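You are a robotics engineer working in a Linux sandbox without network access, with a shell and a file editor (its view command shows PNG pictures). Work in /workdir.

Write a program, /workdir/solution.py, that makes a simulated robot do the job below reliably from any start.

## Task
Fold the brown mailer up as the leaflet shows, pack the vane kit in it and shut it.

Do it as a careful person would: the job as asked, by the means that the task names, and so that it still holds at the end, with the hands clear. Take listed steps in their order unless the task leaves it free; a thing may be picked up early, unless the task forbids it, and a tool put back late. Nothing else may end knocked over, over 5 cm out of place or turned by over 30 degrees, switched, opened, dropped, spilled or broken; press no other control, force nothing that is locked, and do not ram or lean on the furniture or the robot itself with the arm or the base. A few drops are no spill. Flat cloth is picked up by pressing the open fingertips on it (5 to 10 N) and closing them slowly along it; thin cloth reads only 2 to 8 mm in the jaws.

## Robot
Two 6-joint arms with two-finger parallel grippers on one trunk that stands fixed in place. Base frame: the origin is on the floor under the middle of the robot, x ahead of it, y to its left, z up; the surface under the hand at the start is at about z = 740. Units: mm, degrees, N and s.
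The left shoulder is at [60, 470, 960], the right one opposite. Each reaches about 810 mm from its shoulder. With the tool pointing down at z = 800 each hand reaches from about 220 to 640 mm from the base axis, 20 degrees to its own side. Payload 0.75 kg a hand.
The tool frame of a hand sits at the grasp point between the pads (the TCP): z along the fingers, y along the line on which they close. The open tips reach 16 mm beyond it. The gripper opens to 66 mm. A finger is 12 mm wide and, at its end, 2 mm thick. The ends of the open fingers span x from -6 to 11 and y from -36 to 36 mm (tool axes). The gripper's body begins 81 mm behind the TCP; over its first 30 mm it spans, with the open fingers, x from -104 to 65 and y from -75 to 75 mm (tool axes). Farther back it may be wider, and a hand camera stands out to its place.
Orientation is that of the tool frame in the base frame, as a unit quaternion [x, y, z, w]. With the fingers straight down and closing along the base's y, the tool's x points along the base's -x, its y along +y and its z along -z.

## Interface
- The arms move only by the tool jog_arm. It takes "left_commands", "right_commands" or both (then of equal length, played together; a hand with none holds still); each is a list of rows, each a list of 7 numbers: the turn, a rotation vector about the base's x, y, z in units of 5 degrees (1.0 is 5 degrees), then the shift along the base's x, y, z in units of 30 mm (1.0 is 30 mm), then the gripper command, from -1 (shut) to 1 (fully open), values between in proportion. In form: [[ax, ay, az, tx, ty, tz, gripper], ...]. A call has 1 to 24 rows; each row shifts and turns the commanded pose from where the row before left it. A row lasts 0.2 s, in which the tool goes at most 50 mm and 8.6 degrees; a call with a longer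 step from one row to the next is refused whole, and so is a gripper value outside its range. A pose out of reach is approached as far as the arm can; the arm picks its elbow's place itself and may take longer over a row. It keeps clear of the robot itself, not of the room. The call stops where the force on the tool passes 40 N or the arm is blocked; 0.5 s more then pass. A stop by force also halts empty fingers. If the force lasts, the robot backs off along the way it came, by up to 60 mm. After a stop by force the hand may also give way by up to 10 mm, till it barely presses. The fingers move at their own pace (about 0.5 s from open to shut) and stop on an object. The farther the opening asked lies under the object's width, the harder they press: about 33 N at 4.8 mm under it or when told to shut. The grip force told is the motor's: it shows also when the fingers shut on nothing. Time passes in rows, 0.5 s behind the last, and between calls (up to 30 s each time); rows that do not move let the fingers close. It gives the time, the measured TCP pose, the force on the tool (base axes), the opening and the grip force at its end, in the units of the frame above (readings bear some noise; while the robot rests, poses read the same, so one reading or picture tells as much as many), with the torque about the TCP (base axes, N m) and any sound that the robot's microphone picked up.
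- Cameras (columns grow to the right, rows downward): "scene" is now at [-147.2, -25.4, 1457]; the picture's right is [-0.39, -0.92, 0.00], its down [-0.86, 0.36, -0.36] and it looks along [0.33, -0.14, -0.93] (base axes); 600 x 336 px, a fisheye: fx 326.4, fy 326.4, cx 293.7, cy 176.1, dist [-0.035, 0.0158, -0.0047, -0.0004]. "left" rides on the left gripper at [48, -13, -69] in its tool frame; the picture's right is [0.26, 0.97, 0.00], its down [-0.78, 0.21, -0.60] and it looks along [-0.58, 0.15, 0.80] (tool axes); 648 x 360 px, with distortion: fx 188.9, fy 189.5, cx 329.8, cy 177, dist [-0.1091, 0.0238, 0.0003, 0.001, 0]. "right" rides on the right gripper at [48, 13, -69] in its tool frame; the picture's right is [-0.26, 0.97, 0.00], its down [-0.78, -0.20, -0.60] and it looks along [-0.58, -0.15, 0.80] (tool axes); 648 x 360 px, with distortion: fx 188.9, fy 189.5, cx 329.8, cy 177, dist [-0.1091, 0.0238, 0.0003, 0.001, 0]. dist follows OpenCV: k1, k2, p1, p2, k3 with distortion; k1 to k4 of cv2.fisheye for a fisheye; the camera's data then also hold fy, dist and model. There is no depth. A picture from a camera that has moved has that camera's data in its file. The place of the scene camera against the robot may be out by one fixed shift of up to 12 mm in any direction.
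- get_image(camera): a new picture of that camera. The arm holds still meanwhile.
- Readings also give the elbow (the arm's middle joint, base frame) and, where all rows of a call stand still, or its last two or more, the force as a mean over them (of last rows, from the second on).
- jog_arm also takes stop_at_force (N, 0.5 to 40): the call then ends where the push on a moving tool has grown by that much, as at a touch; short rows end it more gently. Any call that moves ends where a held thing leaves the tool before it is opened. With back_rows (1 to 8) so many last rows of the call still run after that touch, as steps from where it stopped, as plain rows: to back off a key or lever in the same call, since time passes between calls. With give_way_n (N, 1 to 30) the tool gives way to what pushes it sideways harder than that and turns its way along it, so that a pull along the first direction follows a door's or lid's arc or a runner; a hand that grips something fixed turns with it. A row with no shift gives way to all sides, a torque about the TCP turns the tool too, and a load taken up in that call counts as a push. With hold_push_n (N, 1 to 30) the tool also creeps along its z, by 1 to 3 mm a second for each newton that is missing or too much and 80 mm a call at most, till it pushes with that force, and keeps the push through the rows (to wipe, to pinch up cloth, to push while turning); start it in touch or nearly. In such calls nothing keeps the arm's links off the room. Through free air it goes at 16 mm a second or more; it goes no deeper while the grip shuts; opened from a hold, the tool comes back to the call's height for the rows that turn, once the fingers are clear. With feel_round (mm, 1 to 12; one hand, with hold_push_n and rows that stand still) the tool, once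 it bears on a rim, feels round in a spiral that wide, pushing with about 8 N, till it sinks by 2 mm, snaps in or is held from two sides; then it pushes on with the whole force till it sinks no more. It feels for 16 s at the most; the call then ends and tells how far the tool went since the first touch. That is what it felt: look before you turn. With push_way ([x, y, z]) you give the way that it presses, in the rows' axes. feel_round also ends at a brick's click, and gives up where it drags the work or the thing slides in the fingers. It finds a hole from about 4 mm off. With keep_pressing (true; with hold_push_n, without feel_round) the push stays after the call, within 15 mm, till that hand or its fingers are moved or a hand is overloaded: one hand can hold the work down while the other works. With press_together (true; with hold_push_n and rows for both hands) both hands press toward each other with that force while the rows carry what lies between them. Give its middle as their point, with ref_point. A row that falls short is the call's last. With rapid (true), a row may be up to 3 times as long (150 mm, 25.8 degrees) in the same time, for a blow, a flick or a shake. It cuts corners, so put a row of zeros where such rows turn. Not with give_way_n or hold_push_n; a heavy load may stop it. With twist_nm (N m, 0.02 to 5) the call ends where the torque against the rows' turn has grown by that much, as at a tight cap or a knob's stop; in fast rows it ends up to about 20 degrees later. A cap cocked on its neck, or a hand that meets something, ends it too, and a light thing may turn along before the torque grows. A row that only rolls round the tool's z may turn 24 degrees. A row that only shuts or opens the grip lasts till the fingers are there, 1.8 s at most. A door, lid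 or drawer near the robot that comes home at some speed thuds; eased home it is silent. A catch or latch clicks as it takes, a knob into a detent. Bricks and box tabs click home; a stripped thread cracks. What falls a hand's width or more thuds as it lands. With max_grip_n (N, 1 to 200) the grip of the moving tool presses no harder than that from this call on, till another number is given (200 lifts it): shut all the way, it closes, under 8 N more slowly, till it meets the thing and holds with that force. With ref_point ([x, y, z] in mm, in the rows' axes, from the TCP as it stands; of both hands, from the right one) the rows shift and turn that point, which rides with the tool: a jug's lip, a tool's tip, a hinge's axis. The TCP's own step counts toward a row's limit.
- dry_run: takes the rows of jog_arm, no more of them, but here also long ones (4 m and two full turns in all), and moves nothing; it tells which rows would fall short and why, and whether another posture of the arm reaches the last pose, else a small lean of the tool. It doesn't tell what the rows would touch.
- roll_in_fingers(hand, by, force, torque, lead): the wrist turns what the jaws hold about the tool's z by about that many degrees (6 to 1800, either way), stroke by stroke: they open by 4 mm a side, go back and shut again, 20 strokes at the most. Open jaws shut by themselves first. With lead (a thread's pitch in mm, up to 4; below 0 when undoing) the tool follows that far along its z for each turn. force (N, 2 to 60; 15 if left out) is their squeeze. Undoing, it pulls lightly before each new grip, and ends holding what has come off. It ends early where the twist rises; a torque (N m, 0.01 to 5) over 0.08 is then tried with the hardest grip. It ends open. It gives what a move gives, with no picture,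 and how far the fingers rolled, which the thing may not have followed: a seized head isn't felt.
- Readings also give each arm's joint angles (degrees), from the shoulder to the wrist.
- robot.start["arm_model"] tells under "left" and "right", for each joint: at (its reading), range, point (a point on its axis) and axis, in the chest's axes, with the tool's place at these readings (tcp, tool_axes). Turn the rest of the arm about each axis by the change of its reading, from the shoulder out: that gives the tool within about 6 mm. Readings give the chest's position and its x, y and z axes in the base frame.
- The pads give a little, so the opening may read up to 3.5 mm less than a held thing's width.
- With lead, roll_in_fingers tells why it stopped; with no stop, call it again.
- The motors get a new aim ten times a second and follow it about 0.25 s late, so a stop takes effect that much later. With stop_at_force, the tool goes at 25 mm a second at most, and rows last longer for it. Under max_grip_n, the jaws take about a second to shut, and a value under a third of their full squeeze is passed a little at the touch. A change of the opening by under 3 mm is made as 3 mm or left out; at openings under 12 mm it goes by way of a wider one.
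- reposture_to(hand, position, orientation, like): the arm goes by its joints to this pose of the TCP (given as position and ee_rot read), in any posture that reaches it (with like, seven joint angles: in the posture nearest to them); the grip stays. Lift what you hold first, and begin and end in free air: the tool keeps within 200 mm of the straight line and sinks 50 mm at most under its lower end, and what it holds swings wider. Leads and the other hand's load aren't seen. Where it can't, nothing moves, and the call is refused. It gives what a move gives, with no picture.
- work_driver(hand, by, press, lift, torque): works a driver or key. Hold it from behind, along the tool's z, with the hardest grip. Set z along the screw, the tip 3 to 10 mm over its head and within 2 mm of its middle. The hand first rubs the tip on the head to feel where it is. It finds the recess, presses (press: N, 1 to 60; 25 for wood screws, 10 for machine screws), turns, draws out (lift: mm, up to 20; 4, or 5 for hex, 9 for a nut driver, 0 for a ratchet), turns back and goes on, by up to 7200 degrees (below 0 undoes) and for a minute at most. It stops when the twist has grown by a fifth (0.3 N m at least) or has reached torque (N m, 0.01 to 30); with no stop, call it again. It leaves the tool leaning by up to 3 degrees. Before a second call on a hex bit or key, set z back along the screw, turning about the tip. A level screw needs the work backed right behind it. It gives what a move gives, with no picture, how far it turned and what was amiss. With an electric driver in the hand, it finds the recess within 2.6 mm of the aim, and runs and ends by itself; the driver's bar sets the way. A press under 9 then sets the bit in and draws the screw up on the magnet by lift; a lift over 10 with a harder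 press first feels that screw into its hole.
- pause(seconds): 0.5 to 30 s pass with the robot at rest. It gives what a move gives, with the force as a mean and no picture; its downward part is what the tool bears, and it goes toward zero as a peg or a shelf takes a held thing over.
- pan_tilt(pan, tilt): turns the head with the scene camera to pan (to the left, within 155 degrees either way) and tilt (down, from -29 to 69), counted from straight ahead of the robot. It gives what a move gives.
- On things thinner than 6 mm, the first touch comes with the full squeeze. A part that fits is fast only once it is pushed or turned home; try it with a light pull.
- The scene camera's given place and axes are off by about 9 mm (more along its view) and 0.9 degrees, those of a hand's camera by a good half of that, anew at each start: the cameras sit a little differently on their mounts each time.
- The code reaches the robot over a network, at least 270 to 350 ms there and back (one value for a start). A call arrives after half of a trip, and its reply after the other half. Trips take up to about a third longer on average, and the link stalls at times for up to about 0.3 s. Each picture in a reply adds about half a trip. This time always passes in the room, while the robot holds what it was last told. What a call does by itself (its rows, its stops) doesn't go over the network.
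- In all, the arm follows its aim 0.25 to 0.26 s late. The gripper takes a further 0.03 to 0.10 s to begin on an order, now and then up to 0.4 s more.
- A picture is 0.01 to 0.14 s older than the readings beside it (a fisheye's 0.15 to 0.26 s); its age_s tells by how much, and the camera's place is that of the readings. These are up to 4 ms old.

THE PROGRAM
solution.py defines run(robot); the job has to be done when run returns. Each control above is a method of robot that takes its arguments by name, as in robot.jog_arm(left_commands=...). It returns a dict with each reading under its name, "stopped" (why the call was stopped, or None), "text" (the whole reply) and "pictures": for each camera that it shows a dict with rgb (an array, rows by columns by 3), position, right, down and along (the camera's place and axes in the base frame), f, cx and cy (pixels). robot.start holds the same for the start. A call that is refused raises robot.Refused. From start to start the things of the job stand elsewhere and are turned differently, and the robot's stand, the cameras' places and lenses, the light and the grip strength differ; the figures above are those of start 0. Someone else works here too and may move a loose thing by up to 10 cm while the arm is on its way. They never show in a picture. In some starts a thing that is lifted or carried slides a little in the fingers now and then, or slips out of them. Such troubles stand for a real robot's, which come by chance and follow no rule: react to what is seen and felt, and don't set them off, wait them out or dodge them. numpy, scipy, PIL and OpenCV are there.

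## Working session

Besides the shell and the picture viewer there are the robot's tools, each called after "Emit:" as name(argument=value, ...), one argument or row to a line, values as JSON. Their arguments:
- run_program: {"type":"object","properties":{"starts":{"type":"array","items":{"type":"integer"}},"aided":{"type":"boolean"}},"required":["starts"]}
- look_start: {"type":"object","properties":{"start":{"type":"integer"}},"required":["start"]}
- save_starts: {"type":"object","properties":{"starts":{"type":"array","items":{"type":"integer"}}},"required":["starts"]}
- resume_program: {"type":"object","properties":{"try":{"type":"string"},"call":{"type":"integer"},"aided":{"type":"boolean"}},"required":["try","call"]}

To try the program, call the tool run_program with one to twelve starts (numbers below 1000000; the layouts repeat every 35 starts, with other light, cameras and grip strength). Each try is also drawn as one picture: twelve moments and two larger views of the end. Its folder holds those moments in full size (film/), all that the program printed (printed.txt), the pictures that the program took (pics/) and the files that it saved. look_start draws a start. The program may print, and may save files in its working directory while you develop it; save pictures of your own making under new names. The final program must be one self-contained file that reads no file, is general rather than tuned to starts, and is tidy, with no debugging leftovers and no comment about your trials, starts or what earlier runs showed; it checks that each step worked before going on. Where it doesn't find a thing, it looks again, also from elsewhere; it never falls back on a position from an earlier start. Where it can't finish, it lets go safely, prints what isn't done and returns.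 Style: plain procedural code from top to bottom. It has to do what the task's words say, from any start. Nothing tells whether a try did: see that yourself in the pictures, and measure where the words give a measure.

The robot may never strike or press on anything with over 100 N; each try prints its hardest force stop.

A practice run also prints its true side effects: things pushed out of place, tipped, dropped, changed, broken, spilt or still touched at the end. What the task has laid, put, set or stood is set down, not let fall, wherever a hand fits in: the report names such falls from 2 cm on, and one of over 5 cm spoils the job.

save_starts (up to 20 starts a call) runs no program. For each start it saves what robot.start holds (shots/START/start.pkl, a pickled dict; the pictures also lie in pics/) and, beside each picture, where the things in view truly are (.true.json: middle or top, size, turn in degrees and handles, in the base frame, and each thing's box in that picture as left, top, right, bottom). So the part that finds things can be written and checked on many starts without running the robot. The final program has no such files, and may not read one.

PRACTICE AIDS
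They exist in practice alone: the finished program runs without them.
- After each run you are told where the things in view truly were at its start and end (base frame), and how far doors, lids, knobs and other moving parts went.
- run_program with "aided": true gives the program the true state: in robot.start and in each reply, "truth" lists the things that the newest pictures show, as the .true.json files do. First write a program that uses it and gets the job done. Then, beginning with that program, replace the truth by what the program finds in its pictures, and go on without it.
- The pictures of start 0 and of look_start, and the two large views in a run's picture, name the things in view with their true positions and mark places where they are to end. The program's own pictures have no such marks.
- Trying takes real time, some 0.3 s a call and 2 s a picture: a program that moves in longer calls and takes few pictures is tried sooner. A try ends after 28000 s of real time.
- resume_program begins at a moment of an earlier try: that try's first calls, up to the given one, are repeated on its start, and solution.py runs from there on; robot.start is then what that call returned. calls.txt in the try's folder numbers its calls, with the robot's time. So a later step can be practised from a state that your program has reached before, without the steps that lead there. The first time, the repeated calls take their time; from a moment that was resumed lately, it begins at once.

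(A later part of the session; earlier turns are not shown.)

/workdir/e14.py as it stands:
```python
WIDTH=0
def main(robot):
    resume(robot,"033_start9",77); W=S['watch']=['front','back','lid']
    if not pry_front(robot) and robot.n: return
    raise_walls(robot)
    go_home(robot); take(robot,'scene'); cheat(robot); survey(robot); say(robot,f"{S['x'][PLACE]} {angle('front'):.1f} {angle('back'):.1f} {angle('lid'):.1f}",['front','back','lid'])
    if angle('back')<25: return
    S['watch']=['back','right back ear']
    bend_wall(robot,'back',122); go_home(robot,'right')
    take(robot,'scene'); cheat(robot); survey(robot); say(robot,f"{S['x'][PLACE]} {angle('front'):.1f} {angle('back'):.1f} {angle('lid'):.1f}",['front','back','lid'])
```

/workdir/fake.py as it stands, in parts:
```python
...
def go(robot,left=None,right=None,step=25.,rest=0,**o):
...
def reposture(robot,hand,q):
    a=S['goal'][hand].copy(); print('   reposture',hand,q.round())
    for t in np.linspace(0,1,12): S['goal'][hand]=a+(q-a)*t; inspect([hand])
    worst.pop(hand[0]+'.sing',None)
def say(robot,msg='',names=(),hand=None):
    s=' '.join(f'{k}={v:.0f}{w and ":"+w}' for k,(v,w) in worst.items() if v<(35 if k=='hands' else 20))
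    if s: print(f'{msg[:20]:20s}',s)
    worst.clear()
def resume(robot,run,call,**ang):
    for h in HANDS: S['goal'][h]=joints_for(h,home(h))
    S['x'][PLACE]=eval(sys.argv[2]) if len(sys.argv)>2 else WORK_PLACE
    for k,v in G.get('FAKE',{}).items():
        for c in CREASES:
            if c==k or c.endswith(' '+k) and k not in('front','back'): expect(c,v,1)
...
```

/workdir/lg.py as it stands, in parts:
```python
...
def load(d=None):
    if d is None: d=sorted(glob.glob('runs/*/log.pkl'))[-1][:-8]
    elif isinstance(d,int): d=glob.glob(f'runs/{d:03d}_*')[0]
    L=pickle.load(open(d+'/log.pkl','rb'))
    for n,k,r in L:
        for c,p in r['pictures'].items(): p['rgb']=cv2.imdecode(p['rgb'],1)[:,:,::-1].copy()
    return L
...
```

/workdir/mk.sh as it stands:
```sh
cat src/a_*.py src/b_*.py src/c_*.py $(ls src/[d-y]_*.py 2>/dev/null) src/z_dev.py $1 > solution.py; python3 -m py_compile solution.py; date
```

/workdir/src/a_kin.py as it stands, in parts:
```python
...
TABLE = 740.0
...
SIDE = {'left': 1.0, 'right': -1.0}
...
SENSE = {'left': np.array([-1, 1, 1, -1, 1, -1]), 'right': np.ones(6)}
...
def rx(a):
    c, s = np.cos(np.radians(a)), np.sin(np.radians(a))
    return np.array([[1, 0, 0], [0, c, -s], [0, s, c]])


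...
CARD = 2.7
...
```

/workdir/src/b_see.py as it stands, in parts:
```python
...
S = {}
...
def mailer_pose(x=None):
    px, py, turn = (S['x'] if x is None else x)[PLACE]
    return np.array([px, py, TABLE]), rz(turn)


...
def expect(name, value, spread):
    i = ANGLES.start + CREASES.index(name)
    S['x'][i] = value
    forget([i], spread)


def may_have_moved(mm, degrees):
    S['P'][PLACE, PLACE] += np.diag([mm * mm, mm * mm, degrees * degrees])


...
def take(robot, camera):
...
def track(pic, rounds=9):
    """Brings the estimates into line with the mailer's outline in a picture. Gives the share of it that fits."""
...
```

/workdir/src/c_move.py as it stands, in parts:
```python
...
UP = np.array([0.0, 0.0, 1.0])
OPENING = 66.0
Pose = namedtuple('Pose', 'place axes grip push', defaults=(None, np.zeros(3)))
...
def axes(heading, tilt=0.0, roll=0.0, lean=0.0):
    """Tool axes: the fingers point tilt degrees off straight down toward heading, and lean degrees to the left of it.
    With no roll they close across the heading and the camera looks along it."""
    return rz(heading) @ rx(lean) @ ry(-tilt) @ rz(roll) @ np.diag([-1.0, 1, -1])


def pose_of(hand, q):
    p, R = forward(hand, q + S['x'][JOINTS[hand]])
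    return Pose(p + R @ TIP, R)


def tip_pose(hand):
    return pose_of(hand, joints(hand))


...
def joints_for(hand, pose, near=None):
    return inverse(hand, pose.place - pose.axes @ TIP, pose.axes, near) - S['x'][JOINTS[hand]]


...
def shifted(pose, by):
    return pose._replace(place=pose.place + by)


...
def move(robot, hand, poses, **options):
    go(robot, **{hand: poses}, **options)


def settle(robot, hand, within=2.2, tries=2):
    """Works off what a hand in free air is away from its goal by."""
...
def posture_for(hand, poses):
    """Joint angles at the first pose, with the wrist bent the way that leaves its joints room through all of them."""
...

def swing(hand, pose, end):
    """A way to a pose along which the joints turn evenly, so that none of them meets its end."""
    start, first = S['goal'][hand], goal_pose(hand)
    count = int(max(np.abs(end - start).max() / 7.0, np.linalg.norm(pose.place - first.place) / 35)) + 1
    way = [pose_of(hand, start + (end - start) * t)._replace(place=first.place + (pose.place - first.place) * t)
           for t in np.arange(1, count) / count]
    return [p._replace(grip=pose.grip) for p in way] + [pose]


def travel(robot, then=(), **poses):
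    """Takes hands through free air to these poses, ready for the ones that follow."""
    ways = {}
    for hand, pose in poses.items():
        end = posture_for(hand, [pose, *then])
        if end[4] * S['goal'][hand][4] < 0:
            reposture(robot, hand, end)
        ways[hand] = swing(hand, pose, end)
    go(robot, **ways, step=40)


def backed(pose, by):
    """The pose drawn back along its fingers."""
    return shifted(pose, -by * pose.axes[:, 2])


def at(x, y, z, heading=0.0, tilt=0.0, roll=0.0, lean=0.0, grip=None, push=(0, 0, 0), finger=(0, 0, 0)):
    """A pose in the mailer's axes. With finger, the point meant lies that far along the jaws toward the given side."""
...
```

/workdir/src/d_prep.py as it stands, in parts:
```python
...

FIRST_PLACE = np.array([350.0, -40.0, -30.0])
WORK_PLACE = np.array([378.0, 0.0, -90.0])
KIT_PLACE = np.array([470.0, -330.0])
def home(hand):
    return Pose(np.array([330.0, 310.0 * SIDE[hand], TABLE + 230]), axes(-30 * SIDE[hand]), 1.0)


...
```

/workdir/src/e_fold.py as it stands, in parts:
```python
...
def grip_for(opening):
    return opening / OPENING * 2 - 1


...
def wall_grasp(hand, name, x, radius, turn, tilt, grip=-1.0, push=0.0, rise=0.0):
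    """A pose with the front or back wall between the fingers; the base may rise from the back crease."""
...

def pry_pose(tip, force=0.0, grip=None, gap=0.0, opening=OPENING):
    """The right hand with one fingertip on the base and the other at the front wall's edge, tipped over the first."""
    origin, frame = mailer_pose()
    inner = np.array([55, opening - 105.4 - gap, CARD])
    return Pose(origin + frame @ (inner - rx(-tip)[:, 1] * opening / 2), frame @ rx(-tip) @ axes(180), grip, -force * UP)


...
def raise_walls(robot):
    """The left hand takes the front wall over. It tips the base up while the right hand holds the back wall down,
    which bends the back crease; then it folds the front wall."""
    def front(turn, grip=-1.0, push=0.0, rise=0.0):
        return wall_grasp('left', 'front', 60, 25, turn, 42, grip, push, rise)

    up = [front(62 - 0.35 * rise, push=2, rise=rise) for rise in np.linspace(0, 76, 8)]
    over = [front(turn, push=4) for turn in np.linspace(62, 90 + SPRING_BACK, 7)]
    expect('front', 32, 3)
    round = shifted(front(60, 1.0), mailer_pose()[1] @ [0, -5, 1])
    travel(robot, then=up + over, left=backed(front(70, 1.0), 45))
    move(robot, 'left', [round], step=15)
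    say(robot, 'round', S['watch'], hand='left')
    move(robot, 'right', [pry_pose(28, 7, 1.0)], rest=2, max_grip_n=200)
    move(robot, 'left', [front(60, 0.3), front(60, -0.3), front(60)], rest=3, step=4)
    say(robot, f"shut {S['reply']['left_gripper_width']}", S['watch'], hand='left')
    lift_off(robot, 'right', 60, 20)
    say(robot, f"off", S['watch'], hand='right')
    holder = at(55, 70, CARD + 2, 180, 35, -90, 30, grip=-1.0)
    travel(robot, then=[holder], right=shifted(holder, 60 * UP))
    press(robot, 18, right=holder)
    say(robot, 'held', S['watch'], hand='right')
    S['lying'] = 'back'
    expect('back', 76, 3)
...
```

```bash
cd /workdir && grep -n "^def " runs/036_start9/solution.py | tail -25; awk '/^def pry/,/^def raise_walls/' runs/036_start9/solution.py; echo ------; awk '/^def pry/,/^def raise_walls/' runs/034_start9/solution.py
```

```text
641:def at(x, y, z, heading=0.0, tilt=0.0, roll=0.0, lean=0.0, grip=None, push=(0, 0, 0), finger=(0, 0, 0)):
656:def home(hand):
660:def go_home(robot, *hands):
668:def survey(robot):
680:def calibrate(robot):
691:def press(robot, force, **poses):
703:def fingertip(hand, place):
710:def slide(robot, **ways):
720:def look_for_kit(robot):
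733:def clear_table(robot):
750:def stroke(start, end):
765:def square_up(robot, place):
792:def grip_for(opening):
796:def inward(hand):
801:def lift_off(robot, hand, back=60, rise=30):
808:def wall_grasp(hand, name, x, radius, turn, tilt, grip=-1.0, push=0.0, rise=0.0):
817:def pry_front(robot):
848:def raise_walls(robot):
893:def bend_wall(robot, name, degrees):
935:def resume(robot,run,call):
941:def local(hand):
943:def say(robot,msg='',names=(),hand=None):
949:def run(robot):
954:def cheat(robot):
958:def main(robot):
def pry_front(robot):
    """Raises the front wall off the table. One fingertip bears on the crease, the other pinches the wall's edge
    against it and takes it up by friction while the hand tips over. Tells whether the wall is still held."""
    def pose(tip, opening=OPENING, force=0.0, grip=None):
        origin, frame = mailer_pose()
        inner = np.array([62, -52.5 + (opening - 53) / 2, CARD])
        return Pose(origin + frame @ (inner - rx(-tip)[:, 1] * opening / 2), frame @ rx(-tip) @ axes(180, 12), grip, -force * UP)

    travel(robot, then=[pose(0), pose(55)], right=shifted(pose(0, grip=1.0), 60 * UP))
    may_have_moved(3, 1)
    track(take(robot, 'right'))
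    move(robot, 'right', [shifted(pose(-7), 15 * UP)])
    settle(robot, 'right')
    lowest = []
    for tip, rise in ((-7, 5.3), (3, 0)):
        touch = shifted(pose(tip), rise * UP)
        move(robot, 'right', [shifted(touch, 3 * UP), touch, touch._replace(push=-5 * UP)], step=5)
        now = tip_pose('right')
        lowest.append(now.place[2] - abs(now.axes[2, 1]) * OPENING / 2)
    level = -1.6 - np.degrees((lowest[1] - lowest[0] - CARD) / OPENING)
    move(robot, 'right', [pose(level, force=5), pose(level, force=11)], step=3)
    say(robot, f'level {level:.1f} {np.array(lowest)}', hand='right')
    move(robot, 'right', [pose(level, force=11, grip=grip_for(42))], rest=6, max_grip_n=9)
    say(robot, f"shut {S['reply']['right_gripper_width']} {S['reply']['right_gripper_force']}", hand='right')
    move(robot, 'right', [pose(level + 0.8, 60, 11)], rest=4)
    say(robot, f"shut {S['reply']['right_gripper_width']} {S['reply']['right_gripper_force']}", hand='right')
    move(robot, 'right', [pose(tip, 55, 10) for tip in np.linspace(level + 3, 55, 10)], step=7)
    say(robot, f"up {S['reply']['right_gripper_width']} {S['reply']['right_gripper_force']}", S['watch'], hand='right')
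    return S['reply']['right_gripper_width'] > 45


def raise_walls(robot):
------
def pry_front(robot):
    """Raises the front wall off the table. One fingertip bears on the crease, the other pinches the wall's edge
    against it and takes it up by friction while the hand tips over. Tells whether the wall is still held."""
    def pose(tip, opening=OPENING, force=0.0, grip=None):
        origin, frame = mailer_pose()
        inner = np.array([62, -52.5 + (opening - 53) / 2, CARD])
        return Pose(origin + frame @ (inner - rx(-tip)[:, 1] * opening / 2), frame @ rx(-tip) @ axes(180, 12), grip, -force * UP)

    travel(robot, then=[pose(0), pose(55)], right=shifted(pose(0, grip=1.0), 60 * UP))
    may_have_moved(3, 1)
    track(take(robot, 'right'))
    move(robot, 'right', [shifted(pose(-7), 15 * UP)])
    settle(robot, 'right')
    lowest = []
    for tip, rise in ((-7, 5.3), (3, 0)):
        touch = shifted(pose(tip), rise * UP)
        move(robot, 'right', [shifted(touch, 3 * UP), touch, touch._replace(push=-5 * UP)], step=5)
        now = tip_pose('right')
        lowest.append(now.place[2] - abs(now.axes[2, 1]) * OPENING / 2)
    level = -1.6 - np.degrees((lowest[1] - lowest[0] - CARD) / OPENING)
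    move(robot, 'right', [pose(level, force=6), pose(level, force=6)], step=3)
    say(robot, f'level {level:.1f} {np.array(lowest)}', hand='right')
    move(robot, 'right', [pose(level, force=6, grip=grip_for(42))], rest=6, max_grip_n=12)
    say(robot, f"shut {S['reply']['right_gripper_width']} {S['reply']['right_gripper_force']}", hand='right')
    if not 47 < S['reply']['right_gripper_width'] < 55:
        return False
    move(robot, 'right', [pose(tip, 55, 9) for tip in np.linspace(level, 55, 10)], step=7)
    say(robot, f"up {S['reply']['right_gripper_width']} {S['reply']['right_gripper_force']}", S['watch'], hand='right')
    return S['reply']['right_gripper_width'] > 45


def raise_walls(robot):
```

```bash
cd /workdir && python3 - <<'E'
s=open('src/e_fold.py').read()
a=s.index("def pry_pose"); b=s.index("def raise_walls")
new='''def pry_pose(tip, force=0.0, grip=None, opening=OPENING):
    """The right hand with one fingertip on the base and the other beyond the front wall's edge, tipped over the first."""
    origin, frame = mailer_pose()
    inner = np.array([55, -52.5 + 8 - (OPENING - opening) / 2, CARD])
    return Pose(origin + frame @ (inner - rx(-tip)[:, 1] * opening / 2), frame @ rx(-tip) @ axes(180), grip, -force * UP)


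def pry_front(robot):
    """Raises the front wall off the table. One fingertip bears on the base, the other pinches the wall's edge
    against it and takes it up by friction while the hand tips over. Tells whether the wall is still held."""
    travel(robot, then=[pry_pose(0), pry_pose(30)], right=shifted(pry_pose(0, grip=1.0), 60 * UP))
    may_have_moved(3, 1)
    track(take(robot, 'right'))
    move(robot, 'right', [shifted(pry_pose(-7), 15 * UP)])
    settle(robot, 'right')
    lowest = []
    for tip, rise in ((-7, 5.3), (3, 0)):
        touch = shifted(pry_pose(tip), rise * UP)
        move(robot, 'right', [shifted(touch, 3 * UP), touch, touch._replace(push=-5 * UP)], step=5)
        now = tip_pose('right')
        lowest.append(now.place[2] - abs(now.axes[2, 1]) * OPENING / 2)
    level = -1.6 - np.degrees((lowest[1] - lowest[0] - CARD) / OPENING)
    move(robot, 'right', [pry_pose(level, 5), pry_pose(level, 11)], step=3)
    say(robot, f'level {level:.1f} {np.array(lowest)}', hand='right')
    move(robot, 'right', [pry_pose(level, 11, grip_for(53))], rest=6, max_grip_n=9)
    say(robot, f"shut {S['reply']['right_gripper_width']} {S['reply']['right_gripper_force']}", hand='right')
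    move(robot, 'right', [pry_pose(level + 0.8, 11, opening=60)], rest=4)
    say(robot, f"shut {S['reply']['right_gripper_width']} {S['reply']['right_gripper_force']}", hand='right')
    move(robot, 'right', [pry_pose(tip, 10, opening=60) for tip in np.linspace(level + 3, 28, 7)], step=6)
    say(robot, f"up {S['reply']['right_gripper_width']} {S['reply']['right_gripper_force']}", S['watch'], hand='right')
    return S['reply']['right_gripper_force'] > 3


'''
s=s[:a]+new+s[b:]
s=s.replace("move(robot, 'right', [pry_pose(28, 7, 1.0)], rest=2, max_grip_n=200)","move(robot, 'right', [pry_pose(28, 5, 1.0, 60)], rest=2, max_grip_n=200)")
open('src/e_fold.py','w').write(s)
E
python3 fake.py e14.py "[372,1,-92]"; sh mk.sh e14.py
```

```text
   reposture left [-50.  22. 131.  42. -22.   4.]
round                l.chest=-0:rail
shut 0.0             l.chest=5:rail
up                   l.chest=8:rail
down                 l.chest=8:rail r.box=13:cam/right outer
over                 l.chest=8:rail
   reposture left [-31.  -6. 111.   0.  75.  -1.]
   reposture right [  21.   45.   79. -126.  -73.  100.]
round                r.box=18:rail/right wing
shut 0.0             r.box=18:rail/right wing
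bent 122             r.box=18:rail/right wing
left                 r.box=17:d405/right wing
   reposture right [ 31.  -6. 111.   0.  75.   1.]
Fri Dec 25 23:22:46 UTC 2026
```

Emit:
resume_program(
  try="033_start9",
  call=77,
  aided=true,
)

```text
start 9: the program ran to its end; ended at 154 s after 9 calls; force stops 0; side effects: vk box is still touched; picture: runs/038_start9/film.png
truly, at the start (base frame, mm): brown mailer middle [349.0, 27.0, 741.0], turned -67.0 degrees; vane kit middle [481.0, -197.0, 753.0], turned -141.0 degrees; brown mailer inside top [352.0, 29.0, 743.0], turned -67.0 degrees; brown mailer right front ear middle [319.0, -102.0, 741.0], turned to -0.0 degrees (shut 90.0, open 0.0); brown mailer left outer wall middle [304.0, 133.0, 741.0], turned to -0.0 degrees (shut 90.0, open 0.0); brown mailer left wall top middle [292.0, 160.0, 741.0], turned to 0.0 degrees (shut 90.0, open 0.0); brown mailer left back ear middle [378.0, 156.0, 741.0], turned to 0.0 degrees (shut 90.0, open 0.0); brown mailer left inner wall middle [281.0, 187.0, 741.0], turned to 0.0 degrees (shut 90.0, open 0.0); brown mailer right wall top middle [405.0, -106.0, 741.0], turned to 0.0 degrees (shut 90.0, open 0.0); brown mailer right inner wall middle [416.0, -133.0, 741.0], turned to 0.0 degrees (shut 90.0, open 0.0); brown mailer right outer wall middle [393.0, -79.0, 741.0], turned to -0.0 degrees (shut 90.0, open 0.0); brown mailer left front ear middle [235.0, 96.0, 741.0], turned to -0.0 degrees (shut 90.0, open 0.0); brown mailer back wall middle [422.0, 58.0, 741.0], turned to -0.0 degrees (shut 90.0, open 0.0); brown mailer front wall middle [276.0, -4.0, 741.0], turned to 0.0 degrees (shut 90.0, open 0.0); brown mailer left lid wing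 middle [456.0, 177.0, 741.0], turned to 0.0 degrees (shut 90.0, open 0.0); brown mailer right back ear middle [462.0, -42.0, 741.0], turned to 0.0 degrees (shut 90.0, open 0.0)
truly, at the end (base frame, mm): brown mailer middle [370.0, 0.0, 741.0], turned -91.0 degrees; vane kit middle [476.0, -335.0, 753.0], turned -155.0 degrees; brown mailer inside top [374.0, 0.0, 743.0], turned -91.0 degrees; brown mailer front wall middle [291.0, 2.0, 744.0], turned to 6.2 degrees (shut 90.0, open 0.0); brown mailer right front ear middle [289.0, -105.0, 744.0], turned to 0.0 degrees (shut 90.0, open 0.0); brown mailer right outer wall middle [367.0, -115.0, 742.0], turned to 0.1 degrees (shut 90.0, open 0.0); brown mailer right wall top middle [366.0, -145.0, 742.0], turned to -0.1 degrees (shut 90.0, open 0.0); brown mailer right inner wall middle [365.0, -174.0, 742.0], turned to 0.1 degrees (shut 90.0, open 0.0); brown mailer back wall middle [449.0, -2.0, 742.0], turned to -0.0 degrees (shut 90.0, open 0.0); brown mailer right back ear middle [445.0, -110.0, 742.0], turned to 0.0 degrees (shut 90.0, open 0.0); brown mailer left front ear middle [295.0, 110.0, 744.0], turned to 0.0 degrees (shut 90.0, open 0.0); brown mailer left outer wall middle [373.0, 115.0, 742.0], turned to 0.0 degrees (shut 90.0, open 0.0); brown mailer left wall top middle [374.0, 145.0, 742.0], turned to -0.1 degrees (shut 90.0, open 0.0); brown mailer left back ear middle [450.0, 106.0, 742.0], turned to 0.0 degrees (shut 90.0, open 0.0); brown mailer right lid wing middle [524.0, -100.0, 742.0], turned to 0.0 degrees (shut 90.0, open 0.0); brown mailer lid middle [526.0, -4.0, 742.0], turned to 0.0 degrees (shut 90.0, open 0.0)
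truly, parts that move: brown mailer right front ear turns from 90 (shut) to 0 (open) degrees: -0 at the start, -0 to -0 on the way, 0 at the end; brown mailer left outer wall turns from 90 (shut) to 0 (open) degrees: -0 at the start, -0 to -0 on the way, 0 at the end; brown mailer left wall top turns from 90 (shut) to 0 (open) degrees: 0 at the start, -0.1 to 0 on the way, -0.1 at the end; brown mailer left back ear turns from 90 (shut) to 0 (open) degrees: 0 at the start, 0 to 0 on the way, 0 at the end; brown mailer left inner wall turns from 90 (shut) to 0 (open) degrees: 0 at the start, 0 to 0.1 on the way, 0.1 at the end; brown mailer right wall top turns from 90 (shut) to 0 (open) degrees: 0 at the start, -0.1 to 0 on the way, -0.1 at the end; brown mailer right inner wall turns from 90 (shut) to 0 (open) degrees: 0 at the start, 0 to 0.1 on the way, 0.1 at the end; brown mailer right outer wall turns from 90 (shut) to 0 (open) degrees: -0 at the start, -0 to 0.1 on the way, 0.1 at the end
[83] level -2.1 [740.7 743.9]  M372,1,-91,0 tip[ 54.7 -76.5   2.1] lag[-0.3  1.   0.6] F[3.9, 2.7, 8.1]
[84] shut 60.5 6.7  M370,0,-92,0 tip[ 55.3 -76.9   2.1] lag[0.3 0.6 0.6] F[3.4, 2.6, 8.1]
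[85] shut 59.8 9.1  M370,0,-91,0 tip[ 55.1 -76.9   2.8] lag[0.1 0.5 0.8] F[-1.7, -2.5, 10.6]
[86] up 52.8 0.1 front=6 back=-0 lid=0 M370,0,-91,0 tip[ 54.5 -70.3  16.8] lag[-0.5  3.7 -0. ] F[0.0, -3.2, 14.8]
```

```bash
cd /workdir && cat runs/038_start9/calls.txt | tail -12 | cut -c1-200; cat > e15.py <<'E'
def main(robot):
    resume(robot,"038_start9",85); W=S['watch']=['front']
    for tip in (1,4,8,12,16,20,24,28,32,36,40):
        move(robot,'right',[pry_pose(tip,10,opening=60)],step=6)
        say(robot, f"{tip} {S['reply']['right_gripper_width']} {S['reply']['right_gripper_force']}", W, hand='right')
        if tip==16:
            S['reply']=robot.pause(seconds=5); say(robot, f"{tip} {S['reply']['right_gripper_width']} {S['reply']['right_gripper_force']}", W, hand='right')
        if S['reply']['right_gripper_force']<2: break
E
sh mk.sh e15.py
```

```text
75 126.5 s jog_arm
76 128.8 s jog_arm
77 129.2 s get_image
78 132.3 s jog_arm
79 132.6 s get_image
80 134.5 s jog_arm
81 136.3 s jog_arm
82 138.2 s jog_arm
83 140.1 s jog_arm
84 148.0 s jog_arm
85 150.1 s jog_arm
86 153.7 s jog_arm
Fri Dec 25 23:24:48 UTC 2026
```

Emit:
resume_program(
  try="038_start9",
  call=85,
  aided=true,
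)

```text
start 9: the program ran to its end; ended at 165 s after 9 calls; force stops 0; side effects: vk box is still touched; picture: runs/039_start9/film.png
truly, at the start (base frame, mm): brown mailer middle [349.0, 27.0, 741.0], turned -67.0 degrees; vane kit middle [481.0, -197.0, 753.0], turned -141.0 degrees; brown mailer inside top [352.0, 29.0, 743.0], turned -67.0 degrees; brown mailer right front ear middle [319.0, -102.0, 741.0], turned to -0.0 degrees (shut 90.0, open 0.0); brown mailer left outer wall middle [304.0, 133.0, 741.0], turned to -0.0 degrees (shut 90.0, open 0.0); brown mailer left wall top middle [292.0, 160.0, 741.0], turned to 0.0 degrees (shut 90.0, open 0.0); brown mailer left back ear middle [378.0, 156.0, 741.0], turned to 0.0 degrees (shut 90.0, open 0.0); brown mailer left inner wall middle [281.0, 187.0, 741.0], turned to 0.0 degrees (shut 90.0, open 0.0); brown mailer right wall top middle [405.0, -106.0, 741.0], turned to 0.0 degrees (shut 90.0, open 0.0); brown mailer right inner wall middle [416.0, -133.0, 741.0], turned to 0.0 degrees (shut 90.0, open 0.0); brown mailer right outer wall middle [393.0, -79.0, 741.0], turned to -0.0 degrees (shut 90.0, open 0.0); brown mailer left front ear middle [235.0, 96.0, 741.0], turned to -0.0 degrees (shut 90.0, open 0.0); brown mailer back wall middle [422.0, 58.0, 741.0], turned to -0.0 degrees (shut 90.0, open 0.0); brown mailer front wall middle [276.0, -4.0, 741.0], turned to 0.0 degrees (shut 90.0, open 0.0); brown mailer left lid wing middle [456.0, 177.0, 741.0], turned to 0.0 degrees (shut 90.0, open 0.0); brown mailer right back ear middle [462.0, -42.0, 741.0], turned to 0.0 degrees (shut 90.0, open 0.0)
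truly, at the end (base frame, mm): brown mailer middle [370.0, 0.0, 741.0], turned -92.0 degrees; vane kit middle [476.0, -335.0, 753.0], turned -155.0 degrees; brown mailer inside top [374.0, 0.0, 743.0], turned -92.0 degrees; brown mailer front wall middle [291.0, 2.0, 746.0], turned to 9.2 degrees (shut 90.0, open 0.0); brown mailer right front ear middle [290.0, -105.0, 746.0], turned to 0.0 degrees (shut 90.0, open 0.0); brown mailer right outer wall middle [367.0, -115.0, 742.0], turned to 0.1 degrees (shut 90.0, open 0.0); brown mailer right wall top middle [366.0, -145.0, 742.0], turned to -0.1 degrees (shut 90.0, open 0.0); brown mailer right inner wall middle [365.0, -174.0, 742.0], turned to 0.1 degrees (shut 90.0, open 0.0); brown mailer back wall middle [449.0, -2.0, 742.0], turned to -0.0 degrees (shut 90.0, open 0.0); brown mailer right back ear middle [444.0, -110.0, 742.0], turned to 0.0 degrees (shut 90.0, open 0.0); brown mailer left front ear middle [295.0, 110.0, 746.0], turned to 0.0 degrees (shut 90.0, open 0.0); brown mailer left outer wall middle [373.0, 115.0, 742.0], turned to 0.0 degrees (shut 90.0, open 0.0); brown mailer left wall top middle [374.0, 145.0, 742.0], turned to -0.1 degrees (shut 90.0, open 0.0); brown mailer left back ear middle [450.0, 106.0, 742.0], turned to 0.0 degrees (shut 90.0, open 0.0); brown mailer right lid wing middle [524.0, -100.0, 742.0], turned to 0.0 degrees (shut 90.0, open 0.0); brown mailer lid middle [526.0, -4.0, 742.0], turned to 0.0 degrees (shut 90.0, open 0.0)
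truly, parts that move: brown mailer right front ear turns from 90 (shut) to 0 (open) degrees: -0 at the start, -0 to -0 on the way, 0 at the end; brown mailer left outer wall turns from 90 (shut) to 0 (open) degrees: -0 at the start, -0 to -0 on the way, 0 at the end; brown mailer left wall top turns from 90 (shut) to 0 (open) degrees: 0 at the start, -0.1 to 0 on the way, -0.1 at the end; brown mailer left back ear turns from 90 (shut) to 0 (open) degrees: 0 at the start, 0 to 0 on the way, 0 at the end; brown mailer left inner wall turns from 90 (shut) to 0 (open) degrees: 0 at the start, 0 to 0.1 on the way, 0.1 at the end; brown mailer right wall top turns from 90 (shut) to 0 (open) degrees: 0 at the start, -0.1 to 0 on the way, -0.1 at the end; brown mailer right inner wall turns from 90 (shut) to 0 (open) degrees: 0 at the start, 0 to 0.1 on the way, 0.1 at the end; brown mailer right outer wall turns from 90 (shut) to 0 (open) degrees: -0 at the start, -0 to 0.1 on the way, 0.1 at the end
[86] 1 59.8 9.3 front=4 M370,0,-91,0 tip[ 55.3 -77.1   3.8] lag[0.3 0.4 0.6] F[-2.7, -5.0, 17.1]
[87] 4 59.5 8.9 front=8 M370,0,-92,0 tip[ 55.  -76.7   5.6] lag[0.  0.8 0.8] F[-3.5, -6.1, 17.9]
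[88] 8 59.1 8.2 front=12 M370,0,-92,0 tip[ 55.1 -76.4   7.7] lag[0.1 0.8 0.8] F[-3.9, -5.3, 18.1]
[89] 12 59.1 7.3 front=16 M370,0,-92,0 tip[ 54.9 -75.9   9.8] lag[-0.1  0.9  0.8] F[-3.1, -4.9, 17.5]
[90] 16 58.8 6.4 front=20 M370,0,-92,0 tip[ 54.8 -75.3  11.6] lag[-0.2  1.   0.7] F[-3.4, -5.2, 17.0]
[91] 16 58.8 5.7 front=21 M370,0,-92,0 tip[ 54.7 -75.3  11.8] lag[-0.3  1.1  0.9] F[-3.6, -5.0, 17.3]
[92] 20 58.1 8.1 front=25 M370,0,-92,0 tip[ 54.4 -74.5  14.1] lag[-0.6  1.2  1.2] F[-3.1, -3.4, 17.4]
[93] 24 57.4 6.4 front=29 M370,0,-92,0 tip[ 54.5 -73.9  15.8] lag[-0.5  1.1  0.9] F[-2.9, -3.2, 16.5]
[94] 28 54.6 0.0 front=9 M370,0,-92,0 tip[ 54.7 -71.9  17.2] lag[-0.3  2.1  0.4] F[-2.1, -1.5, 15.6]
```

```bash
cd /workdir && python3 - <<'E'
s=open('src/e_fold.py').read()
s=s.replace("""np.linspace(level + 3, 28, 7)], step=6)""","""np.linspace(level + 3, 17, 5)], step=6)""")
s=s.replace("""pry_pose(level, 5), pry_pose(level, 11)]""","""pry_pose(level, 5), pry_pose(level, 12)]""").replace("pry_pose(level, 11, grip_for(53))], rest=6, max_grip_n=9","pry_pose(level, 12, grip_for(53))], rest=6, max_grip_n=10").replace("level + 0.8, 11,","level + 0.5, 12,").replace("pry_pose(tip, 10, opening=60)","pry_pose(tip, 11, opening=60)")
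s=s.replace("""    expect('front', 32, 3)
    round = shifted(front(60, 1.0), mailer_pose()[1] @ [0, -5, 1])
    travel(robot, then=up + over, left=backed(front(70, 1.0), 45))
    move(robot, 'left', [round], step=15)
    say(robot, 'round', S['watch'], hand='left')
    move(robot, 'right', [pry_pose(28, 5, 1.0, 60)], rest=2, max_grip_n=200)
    move(robot, 'left', [front(60, 0.3), front(60, -0.3), front(60)], rest=3, step=4)
""","""    expect('front', 21, 3)
    beside, under = [shifted(front(66, 1.0), mailer_pose()[1] @ [0, y, -3]) for y in (-12, -3)]
    travel(robot, then=up + over, left=shifted(beside, 45 * UP))
    move(robot, 'left', [beside, under], step=12)
    say(robot, 'round', S['watch'], hand='left')
    move(robot, 'right', [pry_pose(17, 8, 1.0, 64)], rest=2, max_grip_n=200)
    say(robot, 'open', S['watch'], hand='right')
    move(robot, 'left', [front(62, 0.3), front(62, -0.3), front(62)], rest=3, step=4)
""")
s=s.replace("wall_grasp('left', 'front', 60, 25, turn, 42,","wall_grasp('left', 'front', 60, 25, turn, 45,")
open('src/e_fold.py','w').write(s)
E
python3 fake.py e14.py "[372,1,-92]"; sh mk.sh e14.py
```

```text
   reposture left [-54.  23. 129.  30. -24.  14.]
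round                l.chest=5:rail hands=18:finger/d405
shut 0.0             l.chest=10:rail
up                   l.chest=10:rail l.box=16:cam/left front ear
down                 l.chest=10:rail l.box=16:cam/left front ear r.box=13:cam/right outer
over                 l.chest=10:rail
   reposture left [-31.  -6. 111.   0.  75.  -1.]
   reposture right [  21.   45.   79. -126.  -73.  100.]
round                r.box=18:rail/right wing
shut 0.0             r.box=18:rail/right wing
bent 122             r.box=18:rail/right wing
left                 r.box=17:d405/right wing
   reposture right [ 31.  -6. 111.   0.  75.   1.]
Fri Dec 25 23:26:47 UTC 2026
```

Emit:
resume_program(
  try="033_start9",
  call=77,
  aided=true,
)

```text
start 9: the program ran to its end; ended at 157 s after 10 calls; force stops 0; side effects: vk box is still touched; vk box front is still touched; picture: runs/040_start9/film.png
truly, at the start (base frame, mm): brown mailer middle [349.0, 27.0, 741.0], turned -67.0 degrees; vane kit middle [481.0, -197.0, 753.0], turned -141.0 degrees; brown mailer inside top [352.0, 29.0, 743.0], turned -67.0 degrees; brown mailer right front ear middle [319.0, -102.0, 741.0], turned to -0.0 degrees (shut 90.0, open 0.0); brown mailer left outer wall middle [304.0, 133.0, 741.0], turned to -0.0 degrees (shut 90.0, open 0.0); brown mailer left wall top middle [292.0, 160.0, 741.0], turned to 0.0 degrees (shut 90.0, open 0.0); brown mailer left back ear middle [378.0, 156.0, 741.0], turned to 0.0 degrees (shut 90.0, open 0.0); brown mailer left inner wall middle [281.0, 187.0, 741.0], turned to 0.0 degrees (shut 90.0, open 0.0); brown mailer right wall top middle [405.0, -106.0, 741.0], turned to 0.0 degrees (shut 90.0, open 0.0); brown mailer right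 inner wall middle [416.0, -133.0, 741.0], turned to 0.0 degrees (shut 90.0, open 0.0); brown mailer right outer wall middle [393.0, -79.0, 741.0], turned to -0.0 degrees (shut 90.0, open 0.0); brown mailer left front ear middle [235.0, 96.0, 741.0], turned to -0.0 degrees (shut 90.0, open 0.0); brown mailer back wall middle [422.0, 58.0, 741.0], turned to -0.0 degrees (shut 90.0, open 0.0); brown mailer front wall middle [276.0, -4.0, 741.0], turned to 0.0 degrees (shut 90.0, open 0.0); brown mailer left lid wing middle [456.0, 177.0, 741.0], turned to 0.0 degrees (shut 90.0, open 0.0); brown mailer right back ear middle [462.0, -42.0, 741.0], turned to 0.0 degrees (shut 90.0, open 0.0)
truly, at the end (base frame, mm): brown mailer middle [370.0, 0.0, 741.0], turned -92.0 degrees; vane kit middle [476.0, -335.0, 753.0], turned -155.0 degrees; brown mailer inside top [374.0, -1.0, 743.0], turned -92.0 degrees; brown mailer front wall middle [293.0, 2.0, 751.0], turned to 21.0 degrees (shut 90.0, open 0.0); brown mailer right front ear middle [291.0, -106.0, 750.0], turned to 0.0 degrees (shut 90.0, open 0.0); brown mailer right outer wall middle [367.0, -115.0, 742.0], turned to 0.1 degrees (shut 90.0, open 0.0); brown mailer right wall top middle [366.0, -145.0, 742.0], turned to -0.1 degrees (shut 90.0, open 0.0); brown mailer right inner wall middle [365.0, -175.0, 742.0], turned to 0.1 degrees (shut 90.0, open 0.0); brown mailer left front ear middle [297.0, 109.0, 750.0], turned to 0.0 degrees (shut 90.0, open 0.0); brown mailer right back ear middle [445.0, -110.0, 742.0], turned to 0.0 degrees (shut 90.0, open 0.0); brown mailer back wall middle [449.0, -3.0, 742.0], turned to -0.0 degrees (shut 90.0, open 0.0); brown mailer left outer wall middle [373.0, 114.0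, 742.0], turned to 0.2 degrees (shut 90.0, open 0.0); brown mailer left wall top middle [374.0, 144.0, 742.0], turned to -0.1 degrees (shut 90.0, open 0.0); brown mailer left back ear middle [450.0, 105.0, 742.0], turned to 0.0 degrees (shut 90.0, open 0.0); brown mailer right lid wing middle [525.0, -101.0, 742.0], turned to 0.0 degrees (shut 90.0, open 0.0); brown mailer lid middle [526.0, -5.0, 742.0], turned to 0.0 degrees (shut 90.0, open 0.0)
truly, parts that move: brown mailer right front ear turns from 90 (shut) to 0 (open) degrees: -0 at the start, -0 to -0 on the way, 0 at the end; brown mailer left outer wall turns from 90 (shut) to 0 (open) degrees: -0 at the start, -0 to 0.2 on the way, 0.2 at the end; brown mailer left wall top turns from 90 (shut) to 0 (open) degrees: 0 at the start, -0.1 to 0 on the way, -0.1 at the end; brown mailer left back ear turns from 90 (shut) to 0 (open) degrees: 0 at the start, 0 to 0 on the way, 0 at the end; brown mailer left inner wall turns from 90 (shut) to 0 (open) degrees: 0 at the start, 0 to 0.1 on the way, 0.1 at the end; brown mailer right wall top turns from 90 (shut) to 0 (open) degrees: 0 at the start, -0.1 to 0 on the way, -0.1 at the end; brown mailer right inner wall turns from 90 (shut) to 0 (open) degrees: 0 at the start, 0 to 0.1 on the way, 0.1 at the end; brown mailer right outer wall turns from 90 (shut) to 0 (open) degrees: -0 at the start, -0 to 0.1 on the way, 0.1 at the end
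[83] level -2.2 [740.7 744. ]  M371,0,-91,0 tip[ 54.4 -76.3   2.1] lag[-0.6  1.2  0.7] F[6.2, 8.5, 11.2]
[84] shut 60.5 8.1  M369,0,-91,0 tip[ 55.8 -77.1   2.3] lag[0.8 0.4 0.8] F[2.4, 3.9, 10.2]
[85] shut 55.6 7.7  M370,-1,-91,0 tip[ 55.5 -78.8   2.9] lag[ 0.5 -1.3  1.1] F[-1.0, -0.8, 12.5]
[86] up 54.9 5.8 front=21 back=-0 lid=0 M370,-1,-92,0 tip[ 55.1 -77.   12. ] lag[ 0.1 -0.8  0.6] F[-6.6, -7.5, 19.6]
TROUBLE it found no way there; nothing moved
```

```bash
cd /workdir && python3 - <<'E'
s=open('src/c_move.py').read()
old=s[s.index("def travel("):s.index("def backed(")]
new='''def travel(robot, then=(), **poses):
    """Takes hands through free air to these poses, ready for the ones that follow.
    A wrist that has to bend the other way does so out at the side."""
    ways = {}
    for hand, pose in poses.items():
        end = posture_for(hand, [pose, *then])
        if end[4] * S['goal'][hand][4] < 0:
            aside = joints_for(hand, home(hand))[:3]
            if np.abs(S['goal'][hand][:3] - aside).max() > 5:
                there = np.r_[aside, S['goal'][hand][3:]]
                move(robot, hand, swing(hand, pose_of(hand, there), there), step=40)
            reposture(robot, hand, np.r_[aside, end[3:]])
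        ways[hand] = swing(hand, pose, end)
    go(robot, **ways, step=40)


'''
s=s.replace(old,new)
s=s.replace("def swing(",'''def home(hand):
    return Pose(np.array([330.0, 310.0 * SIDE[hand], TABLE + 230]), axes(-30 * SIDE[hand]), 1.0)


def swing(''')
open('src/c_move.py','w').write(s)
s=open('src/d_prep.py').read()
s=s.replace('''def home(hand):
    return Pose(np.array([330.0, 310.0 * SIDE[hand], TABLE + 230]), axes(-30 * SIDE[hand]), 1.0)


''','').replace("FIRST_PLACE = np.array([350.0, -40.0, -30.0])\n","")
open('src/d_prep.py','w').write(s)
s=open('src/e_fold.py').read()
s=s.replace("max_grip_n=10","max_grip_n=8")
open('src/e_fold.py','w').write(s)
E
python3 fake.py e14.py "[372,1,-92]"; sh mk.sh e14.py
```

```text
   reposture left [-31.  -6. 111.  30. -24.  14.]
round                l.chest=5:rail hands=15:tip/d405
shut 0.0             l.chest=10:rail
up                   l.chest=10:rail l.box=16:cam/left front ear
down                 l.chest=10:rail l.box=16:cam/left front ear r.box=13:cam/right outer
over                 l.chest=10:rail
   reposture left [-31.  -6. 111.   0.  75.  -1.]
   reposture right [  31.   -6.  111. -126.  -73.  100.]
round                r.box=18:rail/right wing
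shut 0.0             r.box=18:rail/right wing
bent 122             r.box=18:rail/right wing
left                 r.box=17:d405/right wing
   reposture right [ 31.  -6. 111.   0.  75.   1.]
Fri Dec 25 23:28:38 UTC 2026
```

Emit:
resume_program(
  try="033_start9",
  call=77,
  aided=true,
)

```text
start 9: the program ran to its end; ended at 242 s after 40 calls; force stops 0; side effects: none; picture: runs/041_start9/film.png
truly, at the start (base frame, mm): brown mailer middle [349.0, 27.0, 741.0], turned -67.0 degrees; vane kit middle [481.0, -197.0, 753.0], turned -141.0 degrees; brown mailer inside top [352.0, 29.0, 743.0], turned -67.0 degrees; brown mailer right front ear middle [319.0, -102.0, 741.0], turned to -0.0 degrees (shut 90.0, open 0.0); brown mailer left outer wall middle [304.0, 133.0, 741.0], turned to -0.0 degrees (shut 90.0, open 0.0); brown mailer left wall top middle [292.0, 160.0, 741.0], turned to 0.0 degrees (shut 90.0, open 0.0); brown mailer left back ear middle [378.0, 156.0, 741.0], turned to 0.0 degrees (shut 90.0, open 0.0); brown mailer left inner wall middle [281.0, 187.0, 741.0], turned to 0.0 degrees (shut 90.0, open 0.0); brown mailer right wall top middle [405.0, -106.0, 741.0], turned to 0.0 degrees (shut 90.0, open 0.0); brown mailer right inner wall middle [416.0, -133.0, 741.0], turned to 0.0 degrees (shut 90.0, open 0.0); brown mailer right outer wall middle [393.0, -79.0, 741.0], turned to -0.0 degrees (shut 90.0, open 0.0); brown mailer left front ear middle [235.0, 96.0, 741.0], turned to -0.0 degrees (shut 90.0, open 0.0); brown mailer back wall middle [422.0, 58.0, 741.0], turned to -0.0 degrees (shut 90.0, open 0.0); brown mailer front wall middle [276.0, -4.0, 741.0], turned to 0.0 degrees (shut 90.0, open 0.0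); brown mailer left lid wing middle [456.0, 177.0, 741.0], turned to 0.0 degrees (shut 90.0, open 0.0); brown mailer right back ear middle [462.0, -42.0, 741.0], turned to 0.0 degrees (shut 90.0, open 0.0)
truly, at the end (base frame, mm): brown mailer middle [379.0, -5.0, 741.0], turned -91.0 degrees; vane kit middle [476.0, -335.0, 753.0], turned -155.0 degrees; brown mailer inside top [383.0, -5.0, 743.0], turned -91.0 degrees; brown mailer left inner wall middle [382.0, 169.0, 742.0], turned to 0.1 degrees (shut 90.0, open 0.0); brown mailer right inner wall middle [377.0, -179.0, 742.0], turned to 0.1 degrees (shut 90.0, open 0.0); brown mailer left wall top middle [381.0, 140.0, 742.0], turned to -0.1 degrees (shut 90.0, open 0.0); brown mailer left front ear middle [320.0, 104.0, 765.0], turned to 0.0 degrees (shut 90.0, open 0.0); brown mailer right wall top middle [377.0, -150.0, 742.0], turned to -0.1 degrees (shut 90.0, open 0.0); brown mailer right front ear middle [317.0, -112.0, 765.0], turned to 0.0 degrees (shut 90.0, open 0.0); brown mailer left outer wall middle [381.0, 110.0, 742.0], turned to 0.6 degrees (shut 90.0, open 0.0); brown mailer right outer wall middle [378.0, -120.0, 742.0], turned to 0.1 degrees (shut 90.0, open 0.0); brown mailer right back ear middle [454.0, -114.0, 750.0], turned to 0.1 degrees (shut 90.0, open 0.0); brown mailer left back ear middle [457.0, 101.0, 750.0], turned to 0.3 degrees (shut 90.0, open 0.0); brown mailer right lid wing middle [529.0, -104.0, 777.0], turned to 0.1 degrees (shut 90.0, open 0.0); brown mailer left lid wing middle [532.0, 89.0, 777.0], turned to 0.2 degrees (shut 90.0, open 0.0); brown mailer front wall middle [318.0, -4.0, 766.0], turned to 71.6 degrees (shut 90.0, open 0.0)
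truly, parts that move: brown mailer right front ear turns from 90 (shut) to 0 (open) degrees: -0 at the start, -0 to -0 on the way, 0 at the end; brown mailer left outer wall turns from 90 (shut) to 0 (open) degrees: -0 at the start, -0 to 2 on the way, 0.6 at the end; brown mailer left wall top turns from 90 (shut) to 0 (open) degrees: 0 at the start, -0.1 to 0 on the way, -0.1 at the end; brown mailer left back ear turns from 90 (shut) to 0 (open) degrees: 0 at the start, 0 to 0.3 on the way, 0.3 at the end; brown mailer left inner wall turns from 90 (shut) to 0 (open) degrees: 0 at the start, 0 to 0.1 on the way, 0.1 at the end; brown mailer right wall top turns from 90 (shut) to 0 (open) degrees: 0 at the start, -0.1 to 0 on the way, -0.1 at the end; brown mailer right inner wall turns from 90 (shut) to 0 (open) degrees: 0 at the start, 0 to 0.1 on the way, 0.1 at the end; brown mailer right outer wall turns from 90 (shut) to 0 (open) degrees: -0 at the start, -0 to 1.9 on the way, 0.1 at the end
[83] level -2.1 [740.7 743.9]  M372,1,-92,0 tip[ 54.6 -76.4   2.1] lag[-0.4  1.   0.6] F[4.2, 4.7, 8.7]
[84] shut 60.5 7.4  M370,0,-91,0 tip[ 55.7 -76.7   2.2] lag[0.7 0.8 0.7] F[4.4, 4.2, 9.5]
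[85] shut 58.4 5.2  M370,0,-91,0 tip[ 55.9 -77.5   2.8] lag[ 0.9 -0.   0.9] F[-1.4, -4.0, 9.6]
[86] up 57.4 7.0 front=22 back=-0 lid=0 M370,0,-91,0 tip[ 55.4 -75.5  12.5] lag[0.4 0.7 1. ] F[-4.7, -6.6, 19.4]
[89] round front=22 back=-0 lid=0 M371,0,-92,0 tip[-59.1 -71.4  21.3] lag[ 0.9 -5.7  0.1] F[-6.6, 4.7, 9.7]
[90] open front=13 back=-0 lid=0 M372,0,-92,0 tip[ 54.3 -77.8  13.9] lag[-0.7 -1.7  1.8] F[-5.6, -5.1, 14.4]
[91] shut 12.6 front=21 back=0 lid=0 M384,-9,-101,0 tip[-61.  -69.2  18.6] lag[-1.  -4.9 -4.8] F[-2.6, 5.3, 7.4]
[93] off front=22 back=0 lid=0 M385,-9,-101,0 tip[ 57.8 -59.1  83.8] lag[ 2.8 -0.6 -5.6] F[-0.1, -0.4, -3.8]
[96] held front=23 back=0 lid=0 M386,-9,-100,0 tip[54.5 71.6  7.9] lag[-0.5  1.6  3.2] F[-7.7, -8.5, 17.9]
[97] up front=63 back=49 lid=0 M404,-10,-101,49 tip[-51.1  23.9 123.4] lag[  8.9 -12.3  -3.1] F[-7.7, -1.4, 2.6]
[98] up front=63 back=49 lid=0 M405,-9,-101,50 tip[-51.6  25.8 124. ] lag[  8.4 -10.4  -2.5] F[-5.8, -3.0, 3.5]
[104] down front=54 back=20 lid=-1 M389,-6,-92,0 tip[-51.8 -61.4  39.7] lag[ 8.2  2.9 16.2] F[-2.9, 4.1, 18.8]
[105] over front=119 back=20 lid=-1 M380,-4,-91,0 tip[-54.4 -25.1  41.5] lag[ 5.6 14.5 18.7] F[3.6, 0.4, 18.8]
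[106] over [-0.17, 0.05, 0.18] front=120 back=20 lid=-1 M380,-4,-91,0 tip[-54.5 -24.8  41. ] lag[ 5.5 14.8 18.2] F[3.6, -0.7, 18.3]
[107] over [-0.17, 0.08, 0.18] front=121 back=20 lid=-1 M379,-4,-91,0 tip[-54.4 -24.7  40.8] lag[ 5.6 14.9 18. ] F[3.1, -1.1, 18.2]
[108] over [-0.15, 0.13, 0.18] front=121 back=20 lid=-1 M379,-4,-90,0 tip[-54.5 -24.7  40.6] lag[ 5.5 14.9 17.9] F[3.6, -0.2, 19.5]
[109] open front=72 back=20 lid=-1 M379,-5,-91,0 tip[-56.6 -49.8  39.4] lag[ 3.4  3.5 13.1] F[1.0, -0.1, 0.8]
[117] [378.7  -4.4 -91.4] 71.6 20.1 -1.3 front=72 back=20 lid=-1 M379,-5,-91,0
```

```bash
cd /workdir && cat lagv.py | head -20; python3 - <<'E'
import pickle,numpy as np
exec(open('src/a_kin.py').read())
np.set_printoptions(precision=1,suppress=True,linewidth=170)
L=pickle.load(open('runs/041_start9/log.pkl','rb'))
for n,k,d in L:
    if 87<=d.get('n',0)<=91:
        S=d['S']; q=np.delete(d['left_joint angles'],2)*SENSE['left']
        print(d['n'],n,'q',q,'goal',S['goal']['left'],'q-sent',q-S['sent']['left'],'lead',S['lead']['left'],d['left_ft_force'],d['left_torque']); print('   ',[l for l in d['text'].splitlines() if 'reach' in l or 'clear' in l or 'short' in l])
E
```

```text
import sys,pickle,glob
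for f in ('a_kin','b_see','c_move'): exec(open(f'/workdir/src/{f}.py').read())
np.set_printoptions(precision=1,suppress=True,linewidth=200)
run,a,b,hand=sys.argv[1],int(sys.argv[2]),int(sys.argv[3]),sys.argv[4]
L=pickle.load(open(sorted(glob.glob(f'runs/{run}*'))[-1]+'/log.pkl','rb'))
for n,k,r in L:
    if a<=r.get('n',-1)<=b and 'left_position' in r and hand+'_commands' in k or (n=='reposture_to' and a<=r.get('n',-1)<=b):
        S.update(r['S']); S['reply']=r; o,M=mailer_pose()
        print(r['n'],len(k.get(hand+'_commands',[])),'goal',M.T@(goal_pose(hand).place-o),'lag',M.T@(tip_pose(hand).place-goal_pose(hand).place),'dq',joints(hand)-S['goal'][hand],'lead',S['lead'][hand],'F',M.T@r[hand+'_ft_force'],'q',S['goal'][hand].round())
print(S['trail'][hand])
87 reposture_to q [-30.6  -5.4 110.4  31.4 -25.2  17.5] goal [-30.6  -5.4 110.2   0.2  76.7   3.3] q-sent [   0.2    2.1    0.2   31.1 -102.    14.4] lead [ 1.  -1.   1.   0.4  1.   1. ] [-0.8, 0.3, 2.4] [0.07, 0.12, 0.03]
    []
88 jog_arm q [-54.6  23.3 128.5  30.6 -21.8  18.3] goal [-54.4  23.6 128.1  31.  -22.   17.9] q-sent [ 0.1 -0.2  0.9 -0.5  0.1  0.6] lead [-1.  1. -1.  1.  1. -1.] [-2.4, 1.7, 0.8] [-0.11, -0.01, -0.03]
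    []
89 jog_arm q [-53.8  32.5 126.3  26.5 -28.5  23.8] goal [-53.1  32.7 125.8  26.7 -28.2  24. ] q-sent [-0.7 -0.2  1.2 -0.4 -0.4  0.1] lead [ 1.  1. -1.  1.  1. -1.] [-6.6, 4.7, 9.7] [0.19, 0.39, -0.08]
    []
90 jog_arm q [-53.6  32.6 126.2  26.7 -28.6  23.8] goal [-53.1  32.7 125.8  26.7 -28.2  24. ] q-sent [-0.5 -0.1  1.1 -0.2 -0.5  0.1] lead [ 1.  1. -1.  1.  1. -1.] [-5.5, 3.8, 8.3] [0.14, 0.25, -0.07]
    []
91 jog_arm q [-54.8  33.4 127.2  18.7 -30.7  35. ] goal [-54.3  32.8 126.8  19.3 -30.3  32.7] q-sent [-0.3  0.6  0.3 -0.5 -0.2  2.3] lead [-1.  1.  1. -1. -1.  1.] [-2.6, 5.3, 7.4] [0.12, -0.53, -0.08]
    []
```

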